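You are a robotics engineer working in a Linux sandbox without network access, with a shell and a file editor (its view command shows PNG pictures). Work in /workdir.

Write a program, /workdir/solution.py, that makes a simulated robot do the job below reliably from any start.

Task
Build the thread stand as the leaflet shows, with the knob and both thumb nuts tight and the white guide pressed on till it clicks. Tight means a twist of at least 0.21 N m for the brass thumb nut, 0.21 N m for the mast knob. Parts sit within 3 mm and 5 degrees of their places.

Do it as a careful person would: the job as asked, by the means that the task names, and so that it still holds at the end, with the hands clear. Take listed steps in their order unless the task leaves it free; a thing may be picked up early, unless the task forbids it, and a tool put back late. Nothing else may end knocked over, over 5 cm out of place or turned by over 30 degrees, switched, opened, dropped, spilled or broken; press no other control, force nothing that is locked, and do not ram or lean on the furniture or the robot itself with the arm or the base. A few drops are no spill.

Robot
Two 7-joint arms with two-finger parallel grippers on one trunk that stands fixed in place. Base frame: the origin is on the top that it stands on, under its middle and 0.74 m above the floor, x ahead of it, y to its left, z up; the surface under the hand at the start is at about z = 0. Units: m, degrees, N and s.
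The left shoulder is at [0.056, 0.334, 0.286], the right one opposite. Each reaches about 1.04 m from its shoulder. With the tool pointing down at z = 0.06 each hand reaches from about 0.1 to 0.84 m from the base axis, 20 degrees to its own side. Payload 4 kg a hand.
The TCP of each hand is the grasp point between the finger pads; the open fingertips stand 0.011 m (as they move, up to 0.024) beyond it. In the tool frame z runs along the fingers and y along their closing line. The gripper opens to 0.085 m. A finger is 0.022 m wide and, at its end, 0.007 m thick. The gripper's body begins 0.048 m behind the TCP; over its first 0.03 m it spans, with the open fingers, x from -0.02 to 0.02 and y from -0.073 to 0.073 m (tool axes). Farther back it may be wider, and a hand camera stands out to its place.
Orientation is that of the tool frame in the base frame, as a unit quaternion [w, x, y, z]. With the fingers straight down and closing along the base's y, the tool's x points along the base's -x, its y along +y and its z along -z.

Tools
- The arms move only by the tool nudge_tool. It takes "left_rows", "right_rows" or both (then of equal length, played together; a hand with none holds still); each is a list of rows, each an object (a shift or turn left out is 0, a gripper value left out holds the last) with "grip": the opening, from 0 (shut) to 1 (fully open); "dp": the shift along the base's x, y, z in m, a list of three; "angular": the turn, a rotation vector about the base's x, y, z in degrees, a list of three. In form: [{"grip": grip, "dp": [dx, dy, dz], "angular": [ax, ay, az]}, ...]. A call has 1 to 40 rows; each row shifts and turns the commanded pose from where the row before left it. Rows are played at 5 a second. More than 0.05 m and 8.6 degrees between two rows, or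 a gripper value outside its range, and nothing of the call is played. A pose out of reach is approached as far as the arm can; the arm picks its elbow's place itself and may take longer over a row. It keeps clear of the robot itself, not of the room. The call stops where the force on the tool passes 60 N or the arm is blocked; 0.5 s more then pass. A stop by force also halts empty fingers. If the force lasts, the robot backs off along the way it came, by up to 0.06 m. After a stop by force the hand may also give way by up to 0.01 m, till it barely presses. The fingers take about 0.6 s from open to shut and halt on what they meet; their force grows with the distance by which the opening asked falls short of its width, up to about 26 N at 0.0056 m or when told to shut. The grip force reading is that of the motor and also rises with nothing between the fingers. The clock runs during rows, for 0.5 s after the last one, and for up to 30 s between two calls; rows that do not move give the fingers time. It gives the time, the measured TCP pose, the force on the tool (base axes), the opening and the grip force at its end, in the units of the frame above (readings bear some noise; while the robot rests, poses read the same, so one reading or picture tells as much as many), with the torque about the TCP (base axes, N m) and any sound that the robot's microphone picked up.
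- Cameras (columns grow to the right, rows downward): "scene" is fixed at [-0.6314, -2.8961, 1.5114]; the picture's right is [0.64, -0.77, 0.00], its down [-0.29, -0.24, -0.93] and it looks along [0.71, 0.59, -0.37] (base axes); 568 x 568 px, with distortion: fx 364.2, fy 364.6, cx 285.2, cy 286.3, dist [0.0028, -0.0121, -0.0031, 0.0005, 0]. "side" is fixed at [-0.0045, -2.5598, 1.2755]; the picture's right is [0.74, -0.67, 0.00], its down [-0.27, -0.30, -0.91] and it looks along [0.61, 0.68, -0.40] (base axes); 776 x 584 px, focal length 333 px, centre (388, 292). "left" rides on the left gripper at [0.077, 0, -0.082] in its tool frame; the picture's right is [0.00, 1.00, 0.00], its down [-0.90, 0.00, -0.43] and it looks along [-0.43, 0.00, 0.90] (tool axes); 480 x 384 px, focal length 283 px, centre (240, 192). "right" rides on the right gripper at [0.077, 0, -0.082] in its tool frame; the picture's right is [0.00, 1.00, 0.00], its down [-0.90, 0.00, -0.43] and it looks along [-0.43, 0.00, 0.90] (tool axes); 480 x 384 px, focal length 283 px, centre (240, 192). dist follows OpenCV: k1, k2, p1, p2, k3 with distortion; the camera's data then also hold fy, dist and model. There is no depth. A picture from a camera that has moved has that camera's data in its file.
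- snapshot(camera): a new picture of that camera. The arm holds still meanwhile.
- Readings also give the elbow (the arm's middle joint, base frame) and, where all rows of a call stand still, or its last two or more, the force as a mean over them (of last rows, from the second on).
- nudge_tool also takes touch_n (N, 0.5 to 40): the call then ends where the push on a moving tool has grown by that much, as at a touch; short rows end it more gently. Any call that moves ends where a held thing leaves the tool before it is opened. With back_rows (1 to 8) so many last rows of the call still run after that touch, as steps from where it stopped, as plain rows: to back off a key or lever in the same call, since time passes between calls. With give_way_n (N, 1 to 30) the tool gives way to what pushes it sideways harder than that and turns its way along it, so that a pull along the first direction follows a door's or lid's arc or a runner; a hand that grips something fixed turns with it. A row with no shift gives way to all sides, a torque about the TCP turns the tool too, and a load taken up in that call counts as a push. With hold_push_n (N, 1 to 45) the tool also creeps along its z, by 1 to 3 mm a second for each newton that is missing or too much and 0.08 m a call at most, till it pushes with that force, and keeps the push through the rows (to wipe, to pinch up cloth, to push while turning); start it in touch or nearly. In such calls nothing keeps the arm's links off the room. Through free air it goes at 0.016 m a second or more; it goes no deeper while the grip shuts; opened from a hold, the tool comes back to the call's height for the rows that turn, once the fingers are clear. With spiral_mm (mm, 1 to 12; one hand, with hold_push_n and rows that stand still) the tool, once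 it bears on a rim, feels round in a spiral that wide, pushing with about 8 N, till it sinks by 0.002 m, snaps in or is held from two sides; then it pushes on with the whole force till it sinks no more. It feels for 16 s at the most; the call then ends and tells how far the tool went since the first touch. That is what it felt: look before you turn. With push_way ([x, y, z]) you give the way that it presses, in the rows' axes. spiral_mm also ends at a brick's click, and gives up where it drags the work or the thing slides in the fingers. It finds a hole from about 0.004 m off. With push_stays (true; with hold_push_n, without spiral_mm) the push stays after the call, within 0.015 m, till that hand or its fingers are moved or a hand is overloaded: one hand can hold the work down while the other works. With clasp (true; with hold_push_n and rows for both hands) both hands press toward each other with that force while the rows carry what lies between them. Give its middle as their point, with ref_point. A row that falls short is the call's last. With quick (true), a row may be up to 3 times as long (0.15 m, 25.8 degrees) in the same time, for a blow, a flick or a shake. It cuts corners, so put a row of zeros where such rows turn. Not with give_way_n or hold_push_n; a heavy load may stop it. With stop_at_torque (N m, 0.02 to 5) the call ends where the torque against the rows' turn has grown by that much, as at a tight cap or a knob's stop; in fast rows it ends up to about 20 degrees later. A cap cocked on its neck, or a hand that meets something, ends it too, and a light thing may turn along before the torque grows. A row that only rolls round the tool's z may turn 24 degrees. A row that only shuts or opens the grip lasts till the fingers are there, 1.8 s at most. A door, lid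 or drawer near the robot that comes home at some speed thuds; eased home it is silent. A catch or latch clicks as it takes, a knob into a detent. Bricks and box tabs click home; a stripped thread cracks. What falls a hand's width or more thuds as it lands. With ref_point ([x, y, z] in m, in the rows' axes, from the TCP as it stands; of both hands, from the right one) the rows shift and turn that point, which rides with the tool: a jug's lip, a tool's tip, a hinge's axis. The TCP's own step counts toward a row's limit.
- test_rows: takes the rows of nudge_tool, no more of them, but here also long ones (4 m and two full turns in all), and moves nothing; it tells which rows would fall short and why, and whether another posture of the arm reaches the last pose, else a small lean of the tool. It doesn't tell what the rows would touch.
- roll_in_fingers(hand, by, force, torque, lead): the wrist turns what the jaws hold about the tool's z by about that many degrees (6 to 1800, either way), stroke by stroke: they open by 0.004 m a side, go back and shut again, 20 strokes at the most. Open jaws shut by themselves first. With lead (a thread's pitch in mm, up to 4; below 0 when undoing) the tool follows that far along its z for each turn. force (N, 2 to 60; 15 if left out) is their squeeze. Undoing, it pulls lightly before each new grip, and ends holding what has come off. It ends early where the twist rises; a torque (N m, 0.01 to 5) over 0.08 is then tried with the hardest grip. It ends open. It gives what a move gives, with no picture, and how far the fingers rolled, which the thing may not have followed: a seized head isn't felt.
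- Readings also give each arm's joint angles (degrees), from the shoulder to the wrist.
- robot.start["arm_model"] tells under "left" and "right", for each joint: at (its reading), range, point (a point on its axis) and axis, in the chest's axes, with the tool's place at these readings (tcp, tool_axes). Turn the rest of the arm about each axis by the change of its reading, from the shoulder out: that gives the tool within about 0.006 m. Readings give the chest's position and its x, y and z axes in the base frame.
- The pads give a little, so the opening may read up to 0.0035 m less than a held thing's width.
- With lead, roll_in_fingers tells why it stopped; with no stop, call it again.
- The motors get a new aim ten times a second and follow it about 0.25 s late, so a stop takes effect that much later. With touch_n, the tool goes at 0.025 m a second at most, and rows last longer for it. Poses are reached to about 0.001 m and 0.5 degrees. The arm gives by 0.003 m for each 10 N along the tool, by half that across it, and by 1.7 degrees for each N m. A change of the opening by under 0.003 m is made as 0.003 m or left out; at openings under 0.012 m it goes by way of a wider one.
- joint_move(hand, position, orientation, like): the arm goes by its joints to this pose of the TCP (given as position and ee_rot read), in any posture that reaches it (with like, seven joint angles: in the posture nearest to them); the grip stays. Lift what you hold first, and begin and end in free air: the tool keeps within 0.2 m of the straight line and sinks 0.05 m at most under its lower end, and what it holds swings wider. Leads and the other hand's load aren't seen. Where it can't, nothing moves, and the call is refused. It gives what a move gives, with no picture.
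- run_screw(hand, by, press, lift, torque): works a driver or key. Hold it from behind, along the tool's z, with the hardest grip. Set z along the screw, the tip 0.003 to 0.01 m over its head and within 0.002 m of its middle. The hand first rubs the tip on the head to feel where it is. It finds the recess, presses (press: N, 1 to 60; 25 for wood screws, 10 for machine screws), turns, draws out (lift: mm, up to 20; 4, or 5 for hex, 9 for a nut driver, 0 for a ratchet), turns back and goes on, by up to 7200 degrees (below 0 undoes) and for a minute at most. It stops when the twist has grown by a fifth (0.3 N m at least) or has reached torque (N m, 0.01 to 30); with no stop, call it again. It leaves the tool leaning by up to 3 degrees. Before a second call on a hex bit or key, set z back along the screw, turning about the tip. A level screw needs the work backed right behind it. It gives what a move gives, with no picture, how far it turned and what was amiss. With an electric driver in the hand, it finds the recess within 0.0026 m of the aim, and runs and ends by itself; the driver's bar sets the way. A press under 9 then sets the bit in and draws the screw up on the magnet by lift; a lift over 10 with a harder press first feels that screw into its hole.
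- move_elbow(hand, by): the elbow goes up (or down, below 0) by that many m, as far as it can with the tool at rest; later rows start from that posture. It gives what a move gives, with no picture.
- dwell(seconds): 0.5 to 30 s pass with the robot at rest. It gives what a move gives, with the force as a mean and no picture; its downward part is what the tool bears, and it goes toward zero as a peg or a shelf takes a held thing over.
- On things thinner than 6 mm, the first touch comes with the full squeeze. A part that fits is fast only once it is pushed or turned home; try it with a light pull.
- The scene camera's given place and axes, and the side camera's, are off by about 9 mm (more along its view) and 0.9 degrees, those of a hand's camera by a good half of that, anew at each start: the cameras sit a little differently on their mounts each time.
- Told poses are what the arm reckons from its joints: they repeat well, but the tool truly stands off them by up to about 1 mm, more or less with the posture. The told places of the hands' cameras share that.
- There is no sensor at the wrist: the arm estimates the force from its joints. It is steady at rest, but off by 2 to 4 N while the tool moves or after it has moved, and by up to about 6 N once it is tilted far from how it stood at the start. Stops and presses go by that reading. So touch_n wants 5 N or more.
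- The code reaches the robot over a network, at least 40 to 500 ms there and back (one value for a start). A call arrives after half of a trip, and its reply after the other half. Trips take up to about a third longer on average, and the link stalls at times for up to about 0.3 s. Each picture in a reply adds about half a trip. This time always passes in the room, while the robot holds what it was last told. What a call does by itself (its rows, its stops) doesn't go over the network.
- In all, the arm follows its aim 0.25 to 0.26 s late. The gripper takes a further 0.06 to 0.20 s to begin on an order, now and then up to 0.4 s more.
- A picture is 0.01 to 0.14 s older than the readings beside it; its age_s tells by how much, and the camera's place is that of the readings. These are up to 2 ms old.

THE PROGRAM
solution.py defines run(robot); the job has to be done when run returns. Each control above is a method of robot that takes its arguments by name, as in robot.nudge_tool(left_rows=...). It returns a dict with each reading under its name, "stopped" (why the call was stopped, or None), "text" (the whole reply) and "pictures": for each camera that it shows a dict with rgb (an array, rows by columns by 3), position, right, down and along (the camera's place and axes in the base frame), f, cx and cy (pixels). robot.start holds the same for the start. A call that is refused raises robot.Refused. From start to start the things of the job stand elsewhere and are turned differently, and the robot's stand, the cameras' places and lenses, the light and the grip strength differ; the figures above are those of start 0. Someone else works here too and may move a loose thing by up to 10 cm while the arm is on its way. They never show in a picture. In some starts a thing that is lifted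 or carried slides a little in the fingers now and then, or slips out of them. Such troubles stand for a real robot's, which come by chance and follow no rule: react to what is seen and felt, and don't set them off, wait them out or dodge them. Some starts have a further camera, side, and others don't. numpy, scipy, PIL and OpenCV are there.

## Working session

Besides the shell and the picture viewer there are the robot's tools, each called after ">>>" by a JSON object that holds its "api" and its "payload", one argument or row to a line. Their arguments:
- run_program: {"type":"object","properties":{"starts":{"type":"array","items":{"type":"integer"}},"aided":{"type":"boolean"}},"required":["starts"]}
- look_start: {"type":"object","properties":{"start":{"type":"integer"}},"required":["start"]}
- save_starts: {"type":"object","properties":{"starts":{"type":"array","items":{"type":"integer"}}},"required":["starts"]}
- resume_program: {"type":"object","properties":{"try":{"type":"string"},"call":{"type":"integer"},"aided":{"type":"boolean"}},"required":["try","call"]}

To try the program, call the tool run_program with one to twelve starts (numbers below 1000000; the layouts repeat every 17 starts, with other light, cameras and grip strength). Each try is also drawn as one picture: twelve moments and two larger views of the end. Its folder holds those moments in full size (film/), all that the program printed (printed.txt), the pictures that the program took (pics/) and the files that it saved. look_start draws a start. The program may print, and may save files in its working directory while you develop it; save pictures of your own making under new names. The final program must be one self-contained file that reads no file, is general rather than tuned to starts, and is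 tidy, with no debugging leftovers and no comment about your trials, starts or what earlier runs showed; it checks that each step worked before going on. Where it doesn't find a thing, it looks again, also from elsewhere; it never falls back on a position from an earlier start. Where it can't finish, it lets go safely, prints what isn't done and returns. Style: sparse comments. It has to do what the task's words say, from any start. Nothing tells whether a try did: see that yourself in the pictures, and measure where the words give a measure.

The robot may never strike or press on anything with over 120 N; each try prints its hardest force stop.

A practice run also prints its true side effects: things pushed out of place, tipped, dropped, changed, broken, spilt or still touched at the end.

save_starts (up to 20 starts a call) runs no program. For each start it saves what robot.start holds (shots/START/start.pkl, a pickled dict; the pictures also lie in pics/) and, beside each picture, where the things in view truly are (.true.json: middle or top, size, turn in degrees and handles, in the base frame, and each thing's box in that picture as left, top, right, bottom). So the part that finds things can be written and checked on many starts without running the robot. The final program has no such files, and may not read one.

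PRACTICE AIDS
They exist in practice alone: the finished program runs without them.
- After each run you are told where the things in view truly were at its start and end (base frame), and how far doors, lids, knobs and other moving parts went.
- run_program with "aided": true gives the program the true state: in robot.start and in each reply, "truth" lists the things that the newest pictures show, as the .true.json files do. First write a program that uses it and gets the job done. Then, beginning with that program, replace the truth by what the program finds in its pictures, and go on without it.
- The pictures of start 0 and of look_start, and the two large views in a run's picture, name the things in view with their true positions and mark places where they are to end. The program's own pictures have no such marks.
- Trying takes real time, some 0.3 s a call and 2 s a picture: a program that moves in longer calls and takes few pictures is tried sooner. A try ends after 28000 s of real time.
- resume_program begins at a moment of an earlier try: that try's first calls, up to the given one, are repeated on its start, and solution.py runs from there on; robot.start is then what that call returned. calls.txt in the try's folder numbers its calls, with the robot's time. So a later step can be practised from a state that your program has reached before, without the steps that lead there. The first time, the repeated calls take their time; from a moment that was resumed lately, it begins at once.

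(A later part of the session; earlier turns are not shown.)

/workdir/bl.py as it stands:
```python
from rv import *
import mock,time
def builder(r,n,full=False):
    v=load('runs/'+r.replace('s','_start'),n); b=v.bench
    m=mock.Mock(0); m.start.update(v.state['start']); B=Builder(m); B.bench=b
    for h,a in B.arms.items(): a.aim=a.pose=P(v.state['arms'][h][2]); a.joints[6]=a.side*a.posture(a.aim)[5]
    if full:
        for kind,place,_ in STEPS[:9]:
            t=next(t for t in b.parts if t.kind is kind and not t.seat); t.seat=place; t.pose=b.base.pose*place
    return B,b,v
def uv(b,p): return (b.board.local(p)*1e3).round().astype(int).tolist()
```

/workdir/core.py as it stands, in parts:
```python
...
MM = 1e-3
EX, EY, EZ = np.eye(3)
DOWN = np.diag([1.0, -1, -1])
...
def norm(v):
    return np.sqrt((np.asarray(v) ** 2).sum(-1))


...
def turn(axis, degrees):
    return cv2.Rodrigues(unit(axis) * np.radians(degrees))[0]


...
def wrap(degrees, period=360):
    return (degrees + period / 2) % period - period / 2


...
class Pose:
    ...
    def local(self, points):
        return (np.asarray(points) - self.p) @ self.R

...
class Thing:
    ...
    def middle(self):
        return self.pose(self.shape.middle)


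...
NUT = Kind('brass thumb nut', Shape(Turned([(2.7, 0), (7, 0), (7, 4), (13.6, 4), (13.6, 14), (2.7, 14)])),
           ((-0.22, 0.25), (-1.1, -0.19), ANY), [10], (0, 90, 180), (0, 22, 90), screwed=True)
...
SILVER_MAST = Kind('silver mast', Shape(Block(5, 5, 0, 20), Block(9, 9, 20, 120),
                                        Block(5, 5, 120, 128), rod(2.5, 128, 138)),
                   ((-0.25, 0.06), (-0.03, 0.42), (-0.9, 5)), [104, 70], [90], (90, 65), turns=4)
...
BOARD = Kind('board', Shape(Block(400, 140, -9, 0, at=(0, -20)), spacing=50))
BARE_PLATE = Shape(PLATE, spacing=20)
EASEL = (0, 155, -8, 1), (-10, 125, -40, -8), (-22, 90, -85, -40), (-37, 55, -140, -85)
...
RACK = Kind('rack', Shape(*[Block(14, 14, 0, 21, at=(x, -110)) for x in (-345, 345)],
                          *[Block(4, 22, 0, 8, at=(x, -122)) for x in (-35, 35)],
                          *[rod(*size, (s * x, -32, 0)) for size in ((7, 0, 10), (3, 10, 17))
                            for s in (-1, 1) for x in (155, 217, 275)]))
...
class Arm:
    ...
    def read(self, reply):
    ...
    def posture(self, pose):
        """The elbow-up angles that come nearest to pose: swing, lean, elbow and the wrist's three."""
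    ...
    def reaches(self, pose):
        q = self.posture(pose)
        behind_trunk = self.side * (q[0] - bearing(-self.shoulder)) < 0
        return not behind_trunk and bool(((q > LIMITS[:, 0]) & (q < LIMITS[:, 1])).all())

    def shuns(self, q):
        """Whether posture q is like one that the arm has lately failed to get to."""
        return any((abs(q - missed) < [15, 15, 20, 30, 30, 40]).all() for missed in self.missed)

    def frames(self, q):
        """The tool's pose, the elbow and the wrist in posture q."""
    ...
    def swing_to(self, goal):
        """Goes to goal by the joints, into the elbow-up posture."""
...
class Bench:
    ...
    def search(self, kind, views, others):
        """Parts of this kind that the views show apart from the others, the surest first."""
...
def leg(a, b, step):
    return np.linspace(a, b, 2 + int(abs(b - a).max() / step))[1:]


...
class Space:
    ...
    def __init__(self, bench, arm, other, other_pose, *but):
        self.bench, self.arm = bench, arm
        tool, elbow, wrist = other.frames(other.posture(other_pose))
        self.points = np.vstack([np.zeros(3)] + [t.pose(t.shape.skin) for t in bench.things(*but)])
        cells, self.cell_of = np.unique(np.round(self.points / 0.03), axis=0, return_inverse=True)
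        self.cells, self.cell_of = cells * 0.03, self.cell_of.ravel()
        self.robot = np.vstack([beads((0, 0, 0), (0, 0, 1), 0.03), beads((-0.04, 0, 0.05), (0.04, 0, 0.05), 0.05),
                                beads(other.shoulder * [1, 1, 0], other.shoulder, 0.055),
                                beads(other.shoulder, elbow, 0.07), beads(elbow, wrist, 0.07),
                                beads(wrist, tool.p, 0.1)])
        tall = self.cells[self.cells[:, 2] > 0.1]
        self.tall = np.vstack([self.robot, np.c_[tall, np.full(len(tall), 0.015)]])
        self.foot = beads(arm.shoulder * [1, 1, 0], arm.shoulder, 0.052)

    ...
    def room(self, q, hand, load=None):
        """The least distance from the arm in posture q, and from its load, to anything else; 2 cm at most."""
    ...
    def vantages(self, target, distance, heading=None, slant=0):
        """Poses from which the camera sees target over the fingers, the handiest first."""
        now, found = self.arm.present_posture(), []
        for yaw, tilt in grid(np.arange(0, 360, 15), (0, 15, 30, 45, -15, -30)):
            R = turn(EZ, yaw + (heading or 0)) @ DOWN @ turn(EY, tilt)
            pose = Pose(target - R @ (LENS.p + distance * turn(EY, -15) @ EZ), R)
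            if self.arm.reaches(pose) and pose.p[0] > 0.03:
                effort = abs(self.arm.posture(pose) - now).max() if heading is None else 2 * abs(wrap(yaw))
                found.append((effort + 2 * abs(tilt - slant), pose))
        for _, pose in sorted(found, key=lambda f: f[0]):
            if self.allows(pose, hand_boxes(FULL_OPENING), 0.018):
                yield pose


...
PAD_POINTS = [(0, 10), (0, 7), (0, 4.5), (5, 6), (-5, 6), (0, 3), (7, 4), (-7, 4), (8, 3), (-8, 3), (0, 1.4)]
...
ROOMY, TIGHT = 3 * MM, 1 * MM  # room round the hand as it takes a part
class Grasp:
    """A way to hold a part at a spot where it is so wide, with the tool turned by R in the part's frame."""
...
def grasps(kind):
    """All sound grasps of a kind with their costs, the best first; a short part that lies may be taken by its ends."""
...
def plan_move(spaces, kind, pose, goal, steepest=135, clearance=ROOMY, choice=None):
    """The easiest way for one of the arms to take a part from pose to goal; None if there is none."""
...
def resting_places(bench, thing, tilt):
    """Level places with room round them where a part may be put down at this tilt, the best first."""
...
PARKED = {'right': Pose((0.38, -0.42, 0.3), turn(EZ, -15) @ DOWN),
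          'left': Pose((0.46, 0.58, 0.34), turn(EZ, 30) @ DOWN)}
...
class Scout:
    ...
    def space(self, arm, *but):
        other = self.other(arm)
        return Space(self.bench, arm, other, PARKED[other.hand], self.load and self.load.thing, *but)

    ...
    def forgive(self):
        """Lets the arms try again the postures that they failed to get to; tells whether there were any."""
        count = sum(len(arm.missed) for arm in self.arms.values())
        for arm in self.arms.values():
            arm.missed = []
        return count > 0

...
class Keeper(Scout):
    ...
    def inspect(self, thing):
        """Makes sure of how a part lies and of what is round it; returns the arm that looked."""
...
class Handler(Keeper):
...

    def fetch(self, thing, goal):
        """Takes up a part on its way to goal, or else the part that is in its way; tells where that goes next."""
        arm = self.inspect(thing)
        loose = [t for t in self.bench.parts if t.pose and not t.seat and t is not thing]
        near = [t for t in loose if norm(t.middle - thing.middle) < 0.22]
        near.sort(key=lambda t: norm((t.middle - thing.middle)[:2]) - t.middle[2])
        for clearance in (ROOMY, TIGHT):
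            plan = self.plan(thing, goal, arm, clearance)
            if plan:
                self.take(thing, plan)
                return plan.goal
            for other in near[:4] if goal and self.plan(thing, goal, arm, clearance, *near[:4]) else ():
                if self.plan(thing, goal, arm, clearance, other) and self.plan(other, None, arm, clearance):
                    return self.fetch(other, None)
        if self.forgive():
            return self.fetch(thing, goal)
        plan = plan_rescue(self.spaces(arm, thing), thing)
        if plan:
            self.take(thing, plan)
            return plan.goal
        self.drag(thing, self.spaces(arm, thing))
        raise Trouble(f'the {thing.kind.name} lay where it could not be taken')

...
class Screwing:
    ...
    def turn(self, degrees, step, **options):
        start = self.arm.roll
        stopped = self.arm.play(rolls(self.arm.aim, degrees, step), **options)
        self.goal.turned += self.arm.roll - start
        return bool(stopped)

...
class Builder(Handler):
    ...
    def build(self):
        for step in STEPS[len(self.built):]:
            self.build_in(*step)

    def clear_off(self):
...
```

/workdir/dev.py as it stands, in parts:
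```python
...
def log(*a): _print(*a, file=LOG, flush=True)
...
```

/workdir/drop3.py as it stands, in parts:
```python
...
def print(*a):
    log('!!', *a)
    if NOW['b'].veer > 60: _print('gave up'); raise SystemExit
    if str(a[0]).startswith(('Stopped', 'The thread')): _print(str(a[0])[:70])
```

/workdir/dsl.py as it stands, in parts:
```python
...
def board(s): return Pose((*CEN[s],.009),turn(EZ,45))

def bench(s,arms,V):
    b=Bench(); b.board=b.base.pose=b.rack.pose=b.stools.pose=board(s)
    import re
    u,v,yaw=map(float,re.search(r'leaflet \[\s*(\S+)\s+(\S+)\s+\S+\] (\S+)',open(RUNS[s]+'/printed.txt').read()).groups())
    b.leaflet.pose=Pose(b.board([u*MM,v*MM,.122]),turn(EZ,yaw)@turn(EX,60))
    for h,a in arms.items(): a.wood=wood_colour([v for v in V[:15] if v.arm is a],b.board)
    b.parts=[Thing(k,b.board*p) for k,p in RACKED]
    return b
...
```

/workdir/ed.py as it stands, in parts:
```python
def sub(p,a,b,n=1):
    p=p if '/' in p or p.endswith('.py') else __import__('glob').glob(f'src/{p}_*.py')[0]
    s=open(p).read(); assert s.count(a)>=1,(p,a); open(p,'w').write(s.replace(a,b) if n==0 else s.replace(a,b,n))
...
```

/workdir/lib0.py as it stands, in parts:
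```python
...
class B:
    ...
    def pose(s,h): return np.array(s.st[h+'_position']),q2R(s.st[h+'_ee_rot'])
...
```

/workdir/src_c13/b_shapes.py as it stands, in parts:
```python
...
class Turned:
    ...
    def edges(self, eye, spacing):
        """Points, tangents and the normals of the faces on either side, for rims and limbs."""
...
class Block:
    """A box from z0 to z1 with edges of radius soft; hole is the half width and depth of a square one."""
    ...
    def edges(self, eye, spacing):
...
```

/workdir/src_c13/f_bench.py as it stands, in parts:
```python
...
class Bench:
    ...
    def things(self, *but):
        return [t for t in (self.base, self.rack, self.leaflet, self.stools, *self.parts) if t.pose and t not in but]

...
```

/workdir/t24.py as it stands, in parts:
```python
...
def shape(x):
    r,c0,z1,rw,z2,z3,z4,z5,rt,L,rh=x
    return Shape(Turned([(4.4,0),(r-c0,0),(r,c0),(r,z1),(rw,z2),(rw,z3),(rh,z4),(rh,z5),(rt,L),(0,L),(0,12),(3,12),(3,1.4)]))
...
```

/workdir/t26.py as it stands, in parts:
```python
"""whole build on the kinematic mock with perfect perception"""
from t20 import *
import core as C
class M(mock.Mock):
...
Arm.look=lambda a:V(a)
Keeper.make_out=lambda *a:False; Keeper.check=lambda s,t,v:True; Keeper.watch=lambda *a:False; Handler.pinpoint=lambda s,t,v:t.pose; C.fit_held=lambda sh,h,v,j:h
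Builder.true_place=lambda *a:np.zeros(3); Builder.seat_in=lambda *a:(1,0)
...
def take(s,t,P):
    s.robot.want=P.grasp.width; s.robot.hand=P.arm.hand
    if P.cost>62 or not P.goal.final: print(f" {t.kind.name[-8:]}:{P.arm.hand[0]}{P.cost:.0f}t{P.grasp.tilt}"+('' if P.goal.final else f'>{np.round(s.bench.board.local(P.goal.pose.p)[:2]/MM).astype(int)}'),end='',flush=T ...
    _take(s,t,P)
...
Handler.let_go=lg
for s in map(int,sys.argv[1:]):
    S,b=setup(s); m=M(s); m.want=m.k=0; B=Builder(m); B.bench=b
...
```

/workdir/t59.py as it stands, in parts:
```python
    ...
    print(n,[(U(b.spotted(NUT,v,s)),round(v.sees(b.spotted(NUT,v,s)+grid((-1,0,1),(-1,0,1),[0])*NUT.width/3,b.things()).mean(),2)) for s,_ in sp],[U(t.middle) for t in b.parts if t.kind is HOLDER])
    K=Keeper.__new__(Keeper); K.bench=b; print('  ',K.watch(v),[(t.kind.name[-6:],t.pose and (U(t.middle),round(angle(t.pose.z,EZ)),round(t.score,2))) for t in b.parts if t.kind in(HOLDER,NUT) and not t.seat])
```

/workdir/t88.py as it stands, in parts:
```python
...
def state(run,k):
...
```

```bash
cd /workdir && python3 - <<'E'
import glob,re,collections
R=collections.defaultdict(list)
for f in sorted(glob.glob('runs/0[23][0-9]_start*/log.txt')):
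    run=int(f[5:8]); n=int(f.split('start')[1].split('/')[0])
    if run not in (21,28,29,33): continue
    step=None;bad=False
    for l in open(f):
        if l.startswith('STEP'): step=' '.join(l.split(' after')[0].split()[1:]); bad=False; seen=0
        if l.startswith('!!') and 'slipped' in l: bad=True
        if l.startswith(' plan:') and not bad:
            m=re.search(r'cost (\d+) tilt (-?\d+)',l)
            c=int(m[1]) if m else 999
            if c>70: R[(n%17,step)].append(f"{n}:{'none' if c==999 else str(c)+'t'+m[2]}")
for k in sorted(R): print(k,' '.join(dict.fromkeys(R[k])))
E
```

```text
(0, '0 china guide') 85:104t60 102:114t60
(1, '0 china guide') 35:100t30 86:104t60 103:119t60
(1, '10 cork pad') 35:100t45 86:98t45 103:99t45
(1, '11 cone holder') 35:78t60 86:78t60 103:127t60
(1, '15 green mast') 86:79t90 86:85t45
(2, '0 china guide') 36:116t60 87:114t60 104:115t60 104:114t60
(2, '12 cone holder') 36:none 36:100t60 36:97t60 87:none 87:71t30 87:101t60 87:98t60 104:none 104:100t60 104:96t60
(2, '16 silver mast') 36:89t60 87:88t60 104:89t60
(3, '0 china guide') 37:92t30 88:91t30 105:91t30
(4, '0 china guide') 38:105t60 89:116t60
(5, '0 china guide') 39:77t90 39:103t60 107:74t90 107:115t60
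(5, '10 cork pad') 39:none 39:81t60 39:80t60 39:79t30 107:none 107:83t30 107:74t60 107:75t60 107:82t30
(5, '16 silver mast') 39:84t60 107:86t60
(6, '0 china guide') 91:92t30 108:96t30
(6, '10 cork pad') 108:79t15
(6, '12 cone holder') 91:77t45
(7, '0 china guide') 41:103t60 92:102t60
(7, '10 cork pad') 41:86t30 92:73t15
(8, '0 china guide') 76:100t60 93:110t60
(9, '0 china guide') 43:none 43:74t90 43:114t60 77:none 77:71t90 77:115t60 94:none 94:74t90 94:114t60
(9, '16 silver mast') 43:86t60 77:82t45 94:91t45
(9, '18 mast knob') 43:none
(9, '8 brass thumb nut') 43:none 43:82t30 43:76t45 77:none 77:76t45 77:74t30 94:none 94:84t60 94:83t60 94:71t30
(9, '9 cork pad') 43:80t15 77:79t15 94:82t15
(10, '0 china guide') 78:108t60 95:112t60
(10, '10 cork pad') 78:79t15 95:77t15
(10, '8 brass thumb nut') 78:73t30
(11, '0 china guide') 79:108t30 96:116t60
(11, '10 cork pad') 79:72t15
(12, '0 china guide') 80:none 80:116t60 97:114t60
(12, '11 cone holder') 80:80t60 97:104t30 97:114t30 97:124t30 97:134t30 97:144t30 97:154t30 97:164t30 97:173t30 97:183t30 97:193t30 97:203t30 97:214t30
(12, '12 cone holder') 80:none 80:80t60 80:79t60
(12, '16 silver mast') 80:90t60
(12, '9 cork pad') 80:86t15 97:84t15
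(13, '0 china guide') 47:111t60 81:110t60 98:110t60
(13, '13 purple yarn cone') 47:99t60 81:97t60
(14, '0 china guide') 48:none 48:78t90 48:102t60 82:none 82:72t90 82:112t60 99:none 99:72t90 99:101t60
(15, '0 china guide') 49:102t30 83:105t60 100:117t60
(15, '16 silver mast') 49:101t120 49:78t60
(15, '8 brass thumb nut') 49:90t45 83:86t45 100:91t45
(16, '0 china guide') 50:76t75 50:105t60 84:77t90 84:105t60 101:73t90 101:113t60
(16, '12 cone holder') 50:97t60 84:81t60 101:141t60
(16, '16 silver mast') 50:88t45 84:84t45 101:84t45
(16, '18 mast knob') 101:none 101:105t90
(16, '8 brass thumb nut') 50:none 50:100t60 50:99t60 84:none 84:71t45 101:none 101:77t45
```

```bash
cd /workdir && export OMP_NUM_THREADS=1 && sed -n 61,113p src/b_shapes.py && grep -n "^NUT" -A3 src/c_parts.py && cat > t89.py <<'E'
from t88 import *
import core as C
B,b=state('039s128',8)
nut=max((t for t in b.parts if t.kind is NUT),key=lambda t:t.middle[0])
mast=next(t for t in b.parts if t.kind is SILVER_MAST)
corners=np.array([(-400,-160,-2),(400,-160,-2),(400,120,-2),(-400,120,-2),(-400,-160,-2)])*MM
RIM=np.vstack([leg(p,q,2*MM) for p,q in zip(corners,corners[1:])])
G0=grasps(NUT)
def more(tilts):
    kind=NUT;shape=kind.shape;o=[]
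    for k0,h in enumerate(kind.holds):
      spot=h*EZ; wide=np.ptp(shape.skin[abs(shape.skin[:,2]-spot[2])<2*MM,1])
      for tilt in tilts:
        o+=[(8*k0+0.3*abs(tilt)+3*k,Grasp(kind,spot,wide,DOWN@turn(EY,tilt),*p)) for k,p in enumerate(PAD_POINTS)]
    return sorted(G0+[x for x in o if x[1].sound],key=lambda x:x[0])
G1=more((-37,37,-22,22))
skin0=RACK.shape.skin
rng=np.random.default_rng(0)
for k in range(8):
    u,v,z=np.array([417,-146,-9.3])+rng.normal(0,[1,1,.4])
    nut.pose=b.board*Pose(np.array([u,v,z])*MM)
    rest=resting_places(b,nut,0)[0]; out=[]
    for rim in (0,1):
        RACK.shape.skin=np.vstack([skin0,RIM]) if rim else skin0
        for G in (G0,G1):
            C.grasps=lambda kind:G
            S=[B.space(B.arms['left'],nut,mast)]
            for cl in (ROOMY,TIGHT):
                p=plan_move(S,NUT,nut.pose,rest,clearance=cl)
                if p: break
            out.append(p and f'{cl/MM:.0f}:{p.cost:.0f}t{p.grasp.tilt}')
    print(np.round([u,v,z],1),out,flush=True)
E
sh build.sh; time python3 t89.py
```

```text
class Block:
    """A box from z0 to z1 with edges of radius soft; hole is the half width and depth of a square one."""

    def __init__(self, half_x, half_y, z0, z1, hole=(0, 0), at=(0, 0), soft=0.3):
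        self.mid = np.array([*at, (z0 + z1) / 2]) * MM
        self.half = np.array([half_x, half_y, (z1 - z0) / 2]) * MM
        self.hole, self.soft = np.array(hole) * MM, soft * MM

    def inside(self, P):
        Q = P - self.mid
        hollow = (abs(Q[..., :2]) < self.hole[0]).all(-1) & (Q[..., 2] > self.half[2] - self.hole[1])
        return (norm(np.maximum(abs(Q) - self.half + self.soft, 0)) < self.soft - 0.2 * MM) & ~hollow

    def edges(self, eye, spacing):
        axes, lines = np.eye(3), []
        for k, s, t in itertools.product(range(3), (-1, 1), (-1, 1)):
            a, b = s * axes[k - 1], t * axes[k - 2]
            core = (a + b) * (self.half - self.soft)
            sight = eye - self.mid - core
            out = unit(a + b if (sight @ a) * (sight @ b) > 0 else abs(sight @ b) * a + abs(sight @ a) * b)
            lines.append((core + self.soft * out, axes[k], self.half[k] - 2 * self.soft, a, b))
        for a, b in ((EX, EY), (EY, EX), (-EX, EY), (-EY, EX)) if self.hole[0] else ():
            lines.append((a * self.hole[0] + self.half[2] * EZ, b, self.hole[0], EZ, -a))
        counts = [max(1, int(2 * line[2] / spacing)) for line in lines]
        mid, T, half, A, B = (np.repeat(column, counts, 0) for column in zip(*lines))
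        along = np.concatenate([(2 * np.arange(n) + 1) / n - 1 for n in counts]) * half
        return self.mid + mid + along[:, None] * T, T, A, B

    def surface(self, spacing):
        Q = grid(*[np.linspace(-1, 1, 1 + int(np.ceil(2 * h / spacing))) for h in self.half])
        return self.mid + Q[abs(Q).max(1) > 0.999] * self.half


def beyond(a, b):
    """The signed distance from a rectangle, given those from its two nearest sides."""
    return np.sqrt(np.maximum(a, 0) ** 2 + np.maximum(b, 0) ** 2) + np.minimum(np.maximum(a, b), 0)


class Boxes:
    """Boxes given as x0, x1, y0, y1, z0, z1 and, perhaps, the radius of their edges along z."""

    def __init__(self, boxes):
        spans = np.array([box[:6] for box in boxes]).reshape(-1, 3, 2) * MM
        self.round = np.array([sum(box[6:]) for box in boxes]) * MM
        self.mid, half = spans.mean(2), np.ptp(spans, axis=2) / 2
        self.corners = self.mid[:, None] + grid((-1, 1), (-1, 1), (-1, 1)) * half[:, None]
        self.core = half - self.round[:, None] * [1, 1, 0]

    def gaps(self, P):
        """How far each point is from the nearest box; below zero inside one."""
        x, y, z = abs(P.T[:, :, None] - self.mid.T[:, None]) - self.core.T[:, None]
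        return beyond(beyond(x, y) - self.round, z).min(1)

71:NUT = Kind('brass thumb nut', Shape(Turned([(2.7, 0), (7, 0), (7, 4), (13.6, 4), (13.6, 14), (2.7, 14)])),
72-           ((-0.22, 0.25), (-1.1, -0.19), ANY), [10], (0, 90, 180), (0, 22, 90), screwed=True)
73-PAD = Kind('cork pad', Shape(ring(4.4, 29, 0, 9.6)),
74-           ((0.055, 0.17), (-0.26, -0.07), ANY), [6], asides=(0, 20), reversible=True)
[ 417.1 -146.1   -9. ] ['1:114t45', '1:114t45', None, None]
[ 417.1 -146.5   -9.2] ['1:116t45', '1:116t45', None, None]
[ 418.3 -145.1   -9.6] [None, None, None, None]
[ 415.7 -146.6   -9.3] ['1:110t45', '1:110t45', None, None]
[ 414.7 -146.2   -9.8] ['1:110t45', '1:110t45', None, None]
[ 416.3 -146.5   -9.4] ['1:116t45', '1:116t45', None, None]
[ 417.4 -145.    -9.4] [None, None, None, None]
[ 418.4 -146.7   -9.2] ['1:116t45', '1:116t45', None, None]
real	0m50.692s
user	0m50.621s
sys	0m0.028s
```

```bash
cd /workdir && export OMP_NUM_THREADS=1 && cat > t90.py <<'E'
from t88 import *
for run in ('039s145','039s128','029s94','028s77'):
    B,b=state(run,8); a=B.arms['left']
    nut=max((t for t in b.parts if t.kind is NUT),key=lambda t:t.middle[0])
    mast=next(t for t in b.parts if t.kind is SILVER_MAST)
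    nut.pose=b.board*Pose(np.array([416.4,-145,-9])*MM)
    S=B.space(a,nut,mast)
    if run=='039s145':
        p=plan_move([S],NUT,nut.pose,resting_places(b,nut,0)[0]); q=a.posture(p.pick); print(q.round(),p.grasp.tilt)
    tool,elbow,wrist=a.frames(q)
    def d(P,x,y):
        t=((P-x)@(y-x)/norm(y-x)**2).clip(0,1); D=norm(P-x-t[:,None]*(y-x)); return (D.min()*1e3).round(),P[D.argmin()].round(3)
    L=b.leaflet.pose(b.leaflet.shape.skin)
    print(run,'room',(S.room(q,p.grasp.taking)*1e3).round(1),'cells',d(S.tall[len(S.robot):,:3],a.shoulder,elbow),'true',d(L,a.shoulder,elbow),b.leaflet.pose.p.round(3))
E
python3 t90.py
```

```text
[ 2. 66. 55. -2. 29.  4.] 30
039s145 room 6.5 cells (np.float64(72.0), array([0.18, 0.3 , 0.27])) true (np.float64(84.0), array([0.194, 0.302, 0.261])) [0.328 0.316 0.131]
039s128 room -4.3 cells (np.float64(61.0), array([0.15, 0.3 , 0.27])) true (np.float64(77.0), array([0.181, 0.307, 0.261])) [0.321 0.329 0.131]
029s94 room 6.3 cells (np.float64(72.0), array([0.18, 0.3 , 0.27])) true (np.float64(84.0), array([0.194, 0.302, 0.261])) [0.328 0.315 0.131]
028s77 room 6.2 cells (np.float64(72.0), array([0.18, 0.3 , 0.27])) true (np.float64(79.0), array([0.179, 0.298, 0.261])) [0.32  0.317 0.131]
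```

```bash
cd /workdir && export OMP_NUM_THREADS=1 && sed -n 115,118p src/b_shapes.py && python3 - <<'E'
from ed import *
sub('g','''        tall = self.cells[self.cells[:, 2] > 0.1]
''','''        tall = np.unique(np.round(self.points[self.points[:, 2] > 0.1] / 0.015), axis=0) * 0.015
''')
sub('g','''np.vstack([np.zeros(3)] + [t.pose(t.shape.skin) for t in bench.things(*but)])''','''np.vstack([bench.board(RIM)] + [t.pose(t.shape.skin) for t in bench.things(*but)])''')
sub('c','''BARE_PLATE = ''','''RIM = Block(399, 139, -11, -2, at=(0, -20)).edges(EZ, 3 * MM)[0]
BARE_PLATE = ''')
sub('g','''            if self.arm.reaches(pose) and pose.p[0] > 0.03:
                effort = abs(self.arm.posture(pose) - now).max() if heading is None else 2 * abs(wrap(yaw))
''','''            if self.arm.reaches(pose) and pose.p[0] > 0.03 and not self.arm.shuns(q := self.arm.posture(pose)):
                effort = abs(q - now).max() if heading is None else 2 * abs(wrap(yaw))
''')
sub('k','''    def fetch(self, thing, goal):''','''    def fetch(self, thing, goal, arm=None):''')
sub('k','''        arm = self.inspect(thing)
''','''        arm = arm or self.inspect(thing)
''')
sub('k','''        if self.forgive():
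            return self.fetch(thing, goal)
''','''        if self.forgive():
            return self.fetch(thing, goal, arm)
''')
E
sh build.sh; sed -n 150,161p src/f_bench.py
python3 - <<'E'
s=open('t26.py').read()
s=s.replace('from t20 import *','from t88 import *\nimport mock,time,sys')
i=s.index('for s in map(int,sys.argv[1:]):')
s=s[:i]+'''for s in sys.argv[1:]:
    _,b=state(s,0); m=M(0); m.want=m.k=0; B=Builder(m); B.bench=b
    for a in B.arms.values(): a.swing_to(PARKED[a.hand])
    t0=time.time(); print('L',int(s[4:])%17,end='')
    try: B.build(); B.clear_off()
    except Trouble as e: print('STOP',e)
    print(f' | {m.t:.0f}s {m.calls} cpu {time.time()-t0:.0f}',flush=True)
'''
s=s.replace("if P.cost>62 or not P.goal.final","if P.cost>70").replace("Keeper.make_out=","Keeper.follow_base=lambda s:Pose(); Keeper.make_out=")
s=s.replace("f'>{np.round(s.bench.board.local(P.goal.pose.p)[:2]/MM).astype(int)}'","'>'").replace("t.kind.name[-8:]","t.kind.name[-6:]")
open('t91.py','w').write(s)
E
python3 t90.py | cut -c1-30; timeout 500 python3 t91.py 039s128 039s145
```

```text
class Shape:
    def __init__(self, *solids, spacing=3):
        self.solids = solids
        skins = [s.surface(spacing * MM) for s in solids]
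    return sorted(poses, key=lambda pose: -sum(view.slide(shape, pose, others, 0.05)[0] for view in views))[:12]


class Bench:
    def __init__(self):
        self.board = Pose((0, 0, BOARD_TOP))
        self.base, self.rack, self.leaflet, self.stools = Thing(BASE), Thing(RACK), Thing(LEAFLET), Thing(STOOLS)
        self.parts = []

    def lay_out(self, plate):
        self.board = self.base.pose = self.rack.pose = self.stools.pose = plate

[ -3.  67.  52.  20.  35. -36.
039s145 room 6.5 cells (np.flo
039s128 room 1.2 cells (np.flo
029s94 room 6.3 cells (np.floa
028s77 room 1.2 cells (np.floa
L 9  guide:r86t90>  guide:r113t60> r mast:l83t60> rk pad:l79t15 r mast:l91t60 | 842s 330 cpu 86
L 9  guide:r89t90>  guide:r113t60> r mast:l83t60> rk pad:l76t15 r mast:l88t45 | 836s 330 cpu 84
```

```bash
cd /workdir && export OMP_NUM_THREADS=1; (python3 t91.py 033s102 033s103 033s104 033s105 029s89 033s107 033s108 029s92 > o1.txt 2>&1 &); timeout 570 python3 t91.py 029s93 029s95 029s96 029s97 033s98 033s99 033s100 033s101 > o2.txt 2>&1; cat o1.txt o2.txt | cut -c1-330
```

```text
L 0  guide:r116t60> rk pad:l72t30 | 766s 300 cpu 61
L 1  guide:l117t60> rk pad:l99t45> D3(0s) holder:l130t60> | 830s 328 cpu 76
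L 2  guide:r116t60 r mast:l84t60> r mast:r87t60 | 791s 302 cpu 76
L 3  guide:r90t30 | 724s 281 cpu 54
L 4  guide:r118t60> | 781s 300 cpu 57
L 5  guide:r72t90>  guide:r115t60> r mast:l75t60> rk pad:l77t30 r mast:l83t60 | 800s 317 cpu 80
L 6  guide:r100t30 rk pad:l79t15 D2(0s) D3(0s) holder:l71t45> | 735s 289 cpu 51
L 7  guide:r101t60 rk pad:l73t15 D3(0s) | 727s 281 cpu 52
L 8  guide:r111t60> D3(0s) | 735s 289 cpu 58
L 10  guide:r112t60 rk pad:r77t15 | 737s 289 cpu 55
L 11  guide:r116t60 D7(1s) D5(1s) D3(0s) | 724s 280 cpu 51
L 12  guide:r114t60> D6(0s) rk pad:l85t15 holder:l115t60 r mast:l74t60> r mast:l80t60 | 831s 318 cpu 92
L 13  guide:r109t60> | 821s 320 cpu 72
L 14  guide:r72t90>  guide:r114t60> | 795s 309 cpu 76
L 15  guide:r115t60> mb nut:l89t60> D3(0s) | 789s 316 cpu 67
L 16  guide:l72t90>  guide:r113t60> r mast:l75t60> D3(0s) D3(0s) holder:r126t60>
```

```bash
cd /workdir && export OMP_NUM_THREADS=1 && cat build.sh && mkdir -p old && cp final_037.py old/core.py && for f in t91 t88 bl rv dsl mock lib0; do cp $f.py old/; done; ln -sfn ../runs old/runs; ln -sfn ../shots old/shots; (cd old; python3 t91.py 029s97 033s100 028s80 033s101 > ../o1.txt 2>&1 &) ; timeout 560 python3 t91.py 028s80 033s101 028s83 028s84 > o2.txt 2>&1; sleep 30; echo OLD; cut -c1-300 o1.txt; echo NEW; cut -c1-300 o2.txt
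```

```text
cd /workdir; cat src/[a-y]_*.py > core.py; if [ -n "$1" ]; then cat core.py "$@" > solution.py; else cp core.py solution.py; fi
OLD
L 12  guide:r114t60> D6(0s) rk pad:l85t15 holder:l123t60 r mast:l74t60> r mast:l80t60 | 829s 318 cpu 86
L 15  guide:r115t60> mb nut:l88t60> D3(0s) | 788s 316 cpu 57
L 12  guide:r121t60 D5(0s) rk pad:l86t15 holder:r79t60> r mast:l74t60> r mast:l80t60 | 811s 309 cpu 75
L 16  guide:l72t90>  guide:r113t60> r mast:l77t45> D3(0s) D3(0s) holder:r126t60> r mast:l84t45 | 915s 360 cpu 88
NEW
L 12  guide:r121t60 D5(0s) rk pad:l86t15 holder:r79t60> r mast:l74t60> r mast:l80t60 | 813s 309 cpu 83
L 16  guide:l72t90>  guide:r113t60> r mast:l75t60> D3(0s) D3(0s) holder:r126t60> D5(0s) r mast:l84t45 | 917s 360 cpu 99
L 15  guide:r115t60> mb nut:l83t45> D3(0s) | 797s 317 cpu 60
L 16  guide:l71t90>  guide:r113t60> r mast:l75t60> D3(0s) D3(0s) holder:r77t60> D5(0s) r mast:l84t45 | 922s 360 cpu 94
```

```bash
cd /workdir && export OMP_NUM_THREADS=1 && sh build.sh && python3 lint.py && awk 'length>120' src/* && cp solution.py final_040.py && diff final_037.py final_040.py
```

```text
unused in surface {'n'}
undefined set()
once ['__call__', '__mul__']
attrs never read set()
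[]
2301
380a381
> RIM = Block(399, 139, -11, -2, at=(0, -20)).edges(EZ, 3 * MM)[0]
1114c1115
<         self.points = np.vstack([np.zeros(3)] + [t.pose(t.shape.skin) for t in bench.things(*but)])
---
>         self.points = np.vstack([bench.board(RIM)] + [t.pose(t.shape.skin) for t in bench.things(*but)])
1121c1122
<         tall = self.cells[self.cells[:, 2] > 0.1]
---
>         tall = np.unique(np.round(self.points[self.points[:, 2] > 0.1] / 0.015), axis=0) * 0.015
1251,1252c1252,1253
<             if self.arm.reaches(pose) and pose.p[0] > 0.03:
<                 effort = abs(self.arm.posture(pose) - now).max() if heading is None else 2 * abs(wrap(yaw))
---
>             if self.arm.reaches(pose) and pose.p[0] > 0.03 and not self.arm.shuns(q := self.arm.posture(pose)):
>                 effort = abs(q - now).max() if heading is None else 2 * abs(wrap(yaw))
1672,1675c1673,1678
<     def glance(self, target, *how):
<         """A view of target by the nearer arm or else the other, if either gets one."""
<         arm = self.arms['left' if self.bench.board.local(target)[0] > -0.05 else 'right']
<         return self.look_at(arm, target, *how) or self.look_at(self.other(arm), target, *how)
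---
>     def glance(self, target, distance, *how):
>         """A view of target by the nearer arm or else the other, from farther off where neither gets that near."""
>         nearer = self.arms['left' if self.bench.board.local(target)[0] > -0.05 else 'right']
>         views = (self.look_at(arm, target, distance + back, *how)
>                  for back in (0, 0.05, 0.1, 0.2) for arm in (nearer, self.other(nearer)))
>         return next(filter(None, views), None)
1857c1860
<     def fetch(self, thing, goal):
---
>     def fetch(self, thing, goal, arm=None):
1859c1862
<         arm = self.inspect(thing)
---
>         arm = arm or self.inspect(thing)
1872c1875
<             return self.fetch(thing, goal)
---
>             return self.fetch(thing, goal, arm)
```

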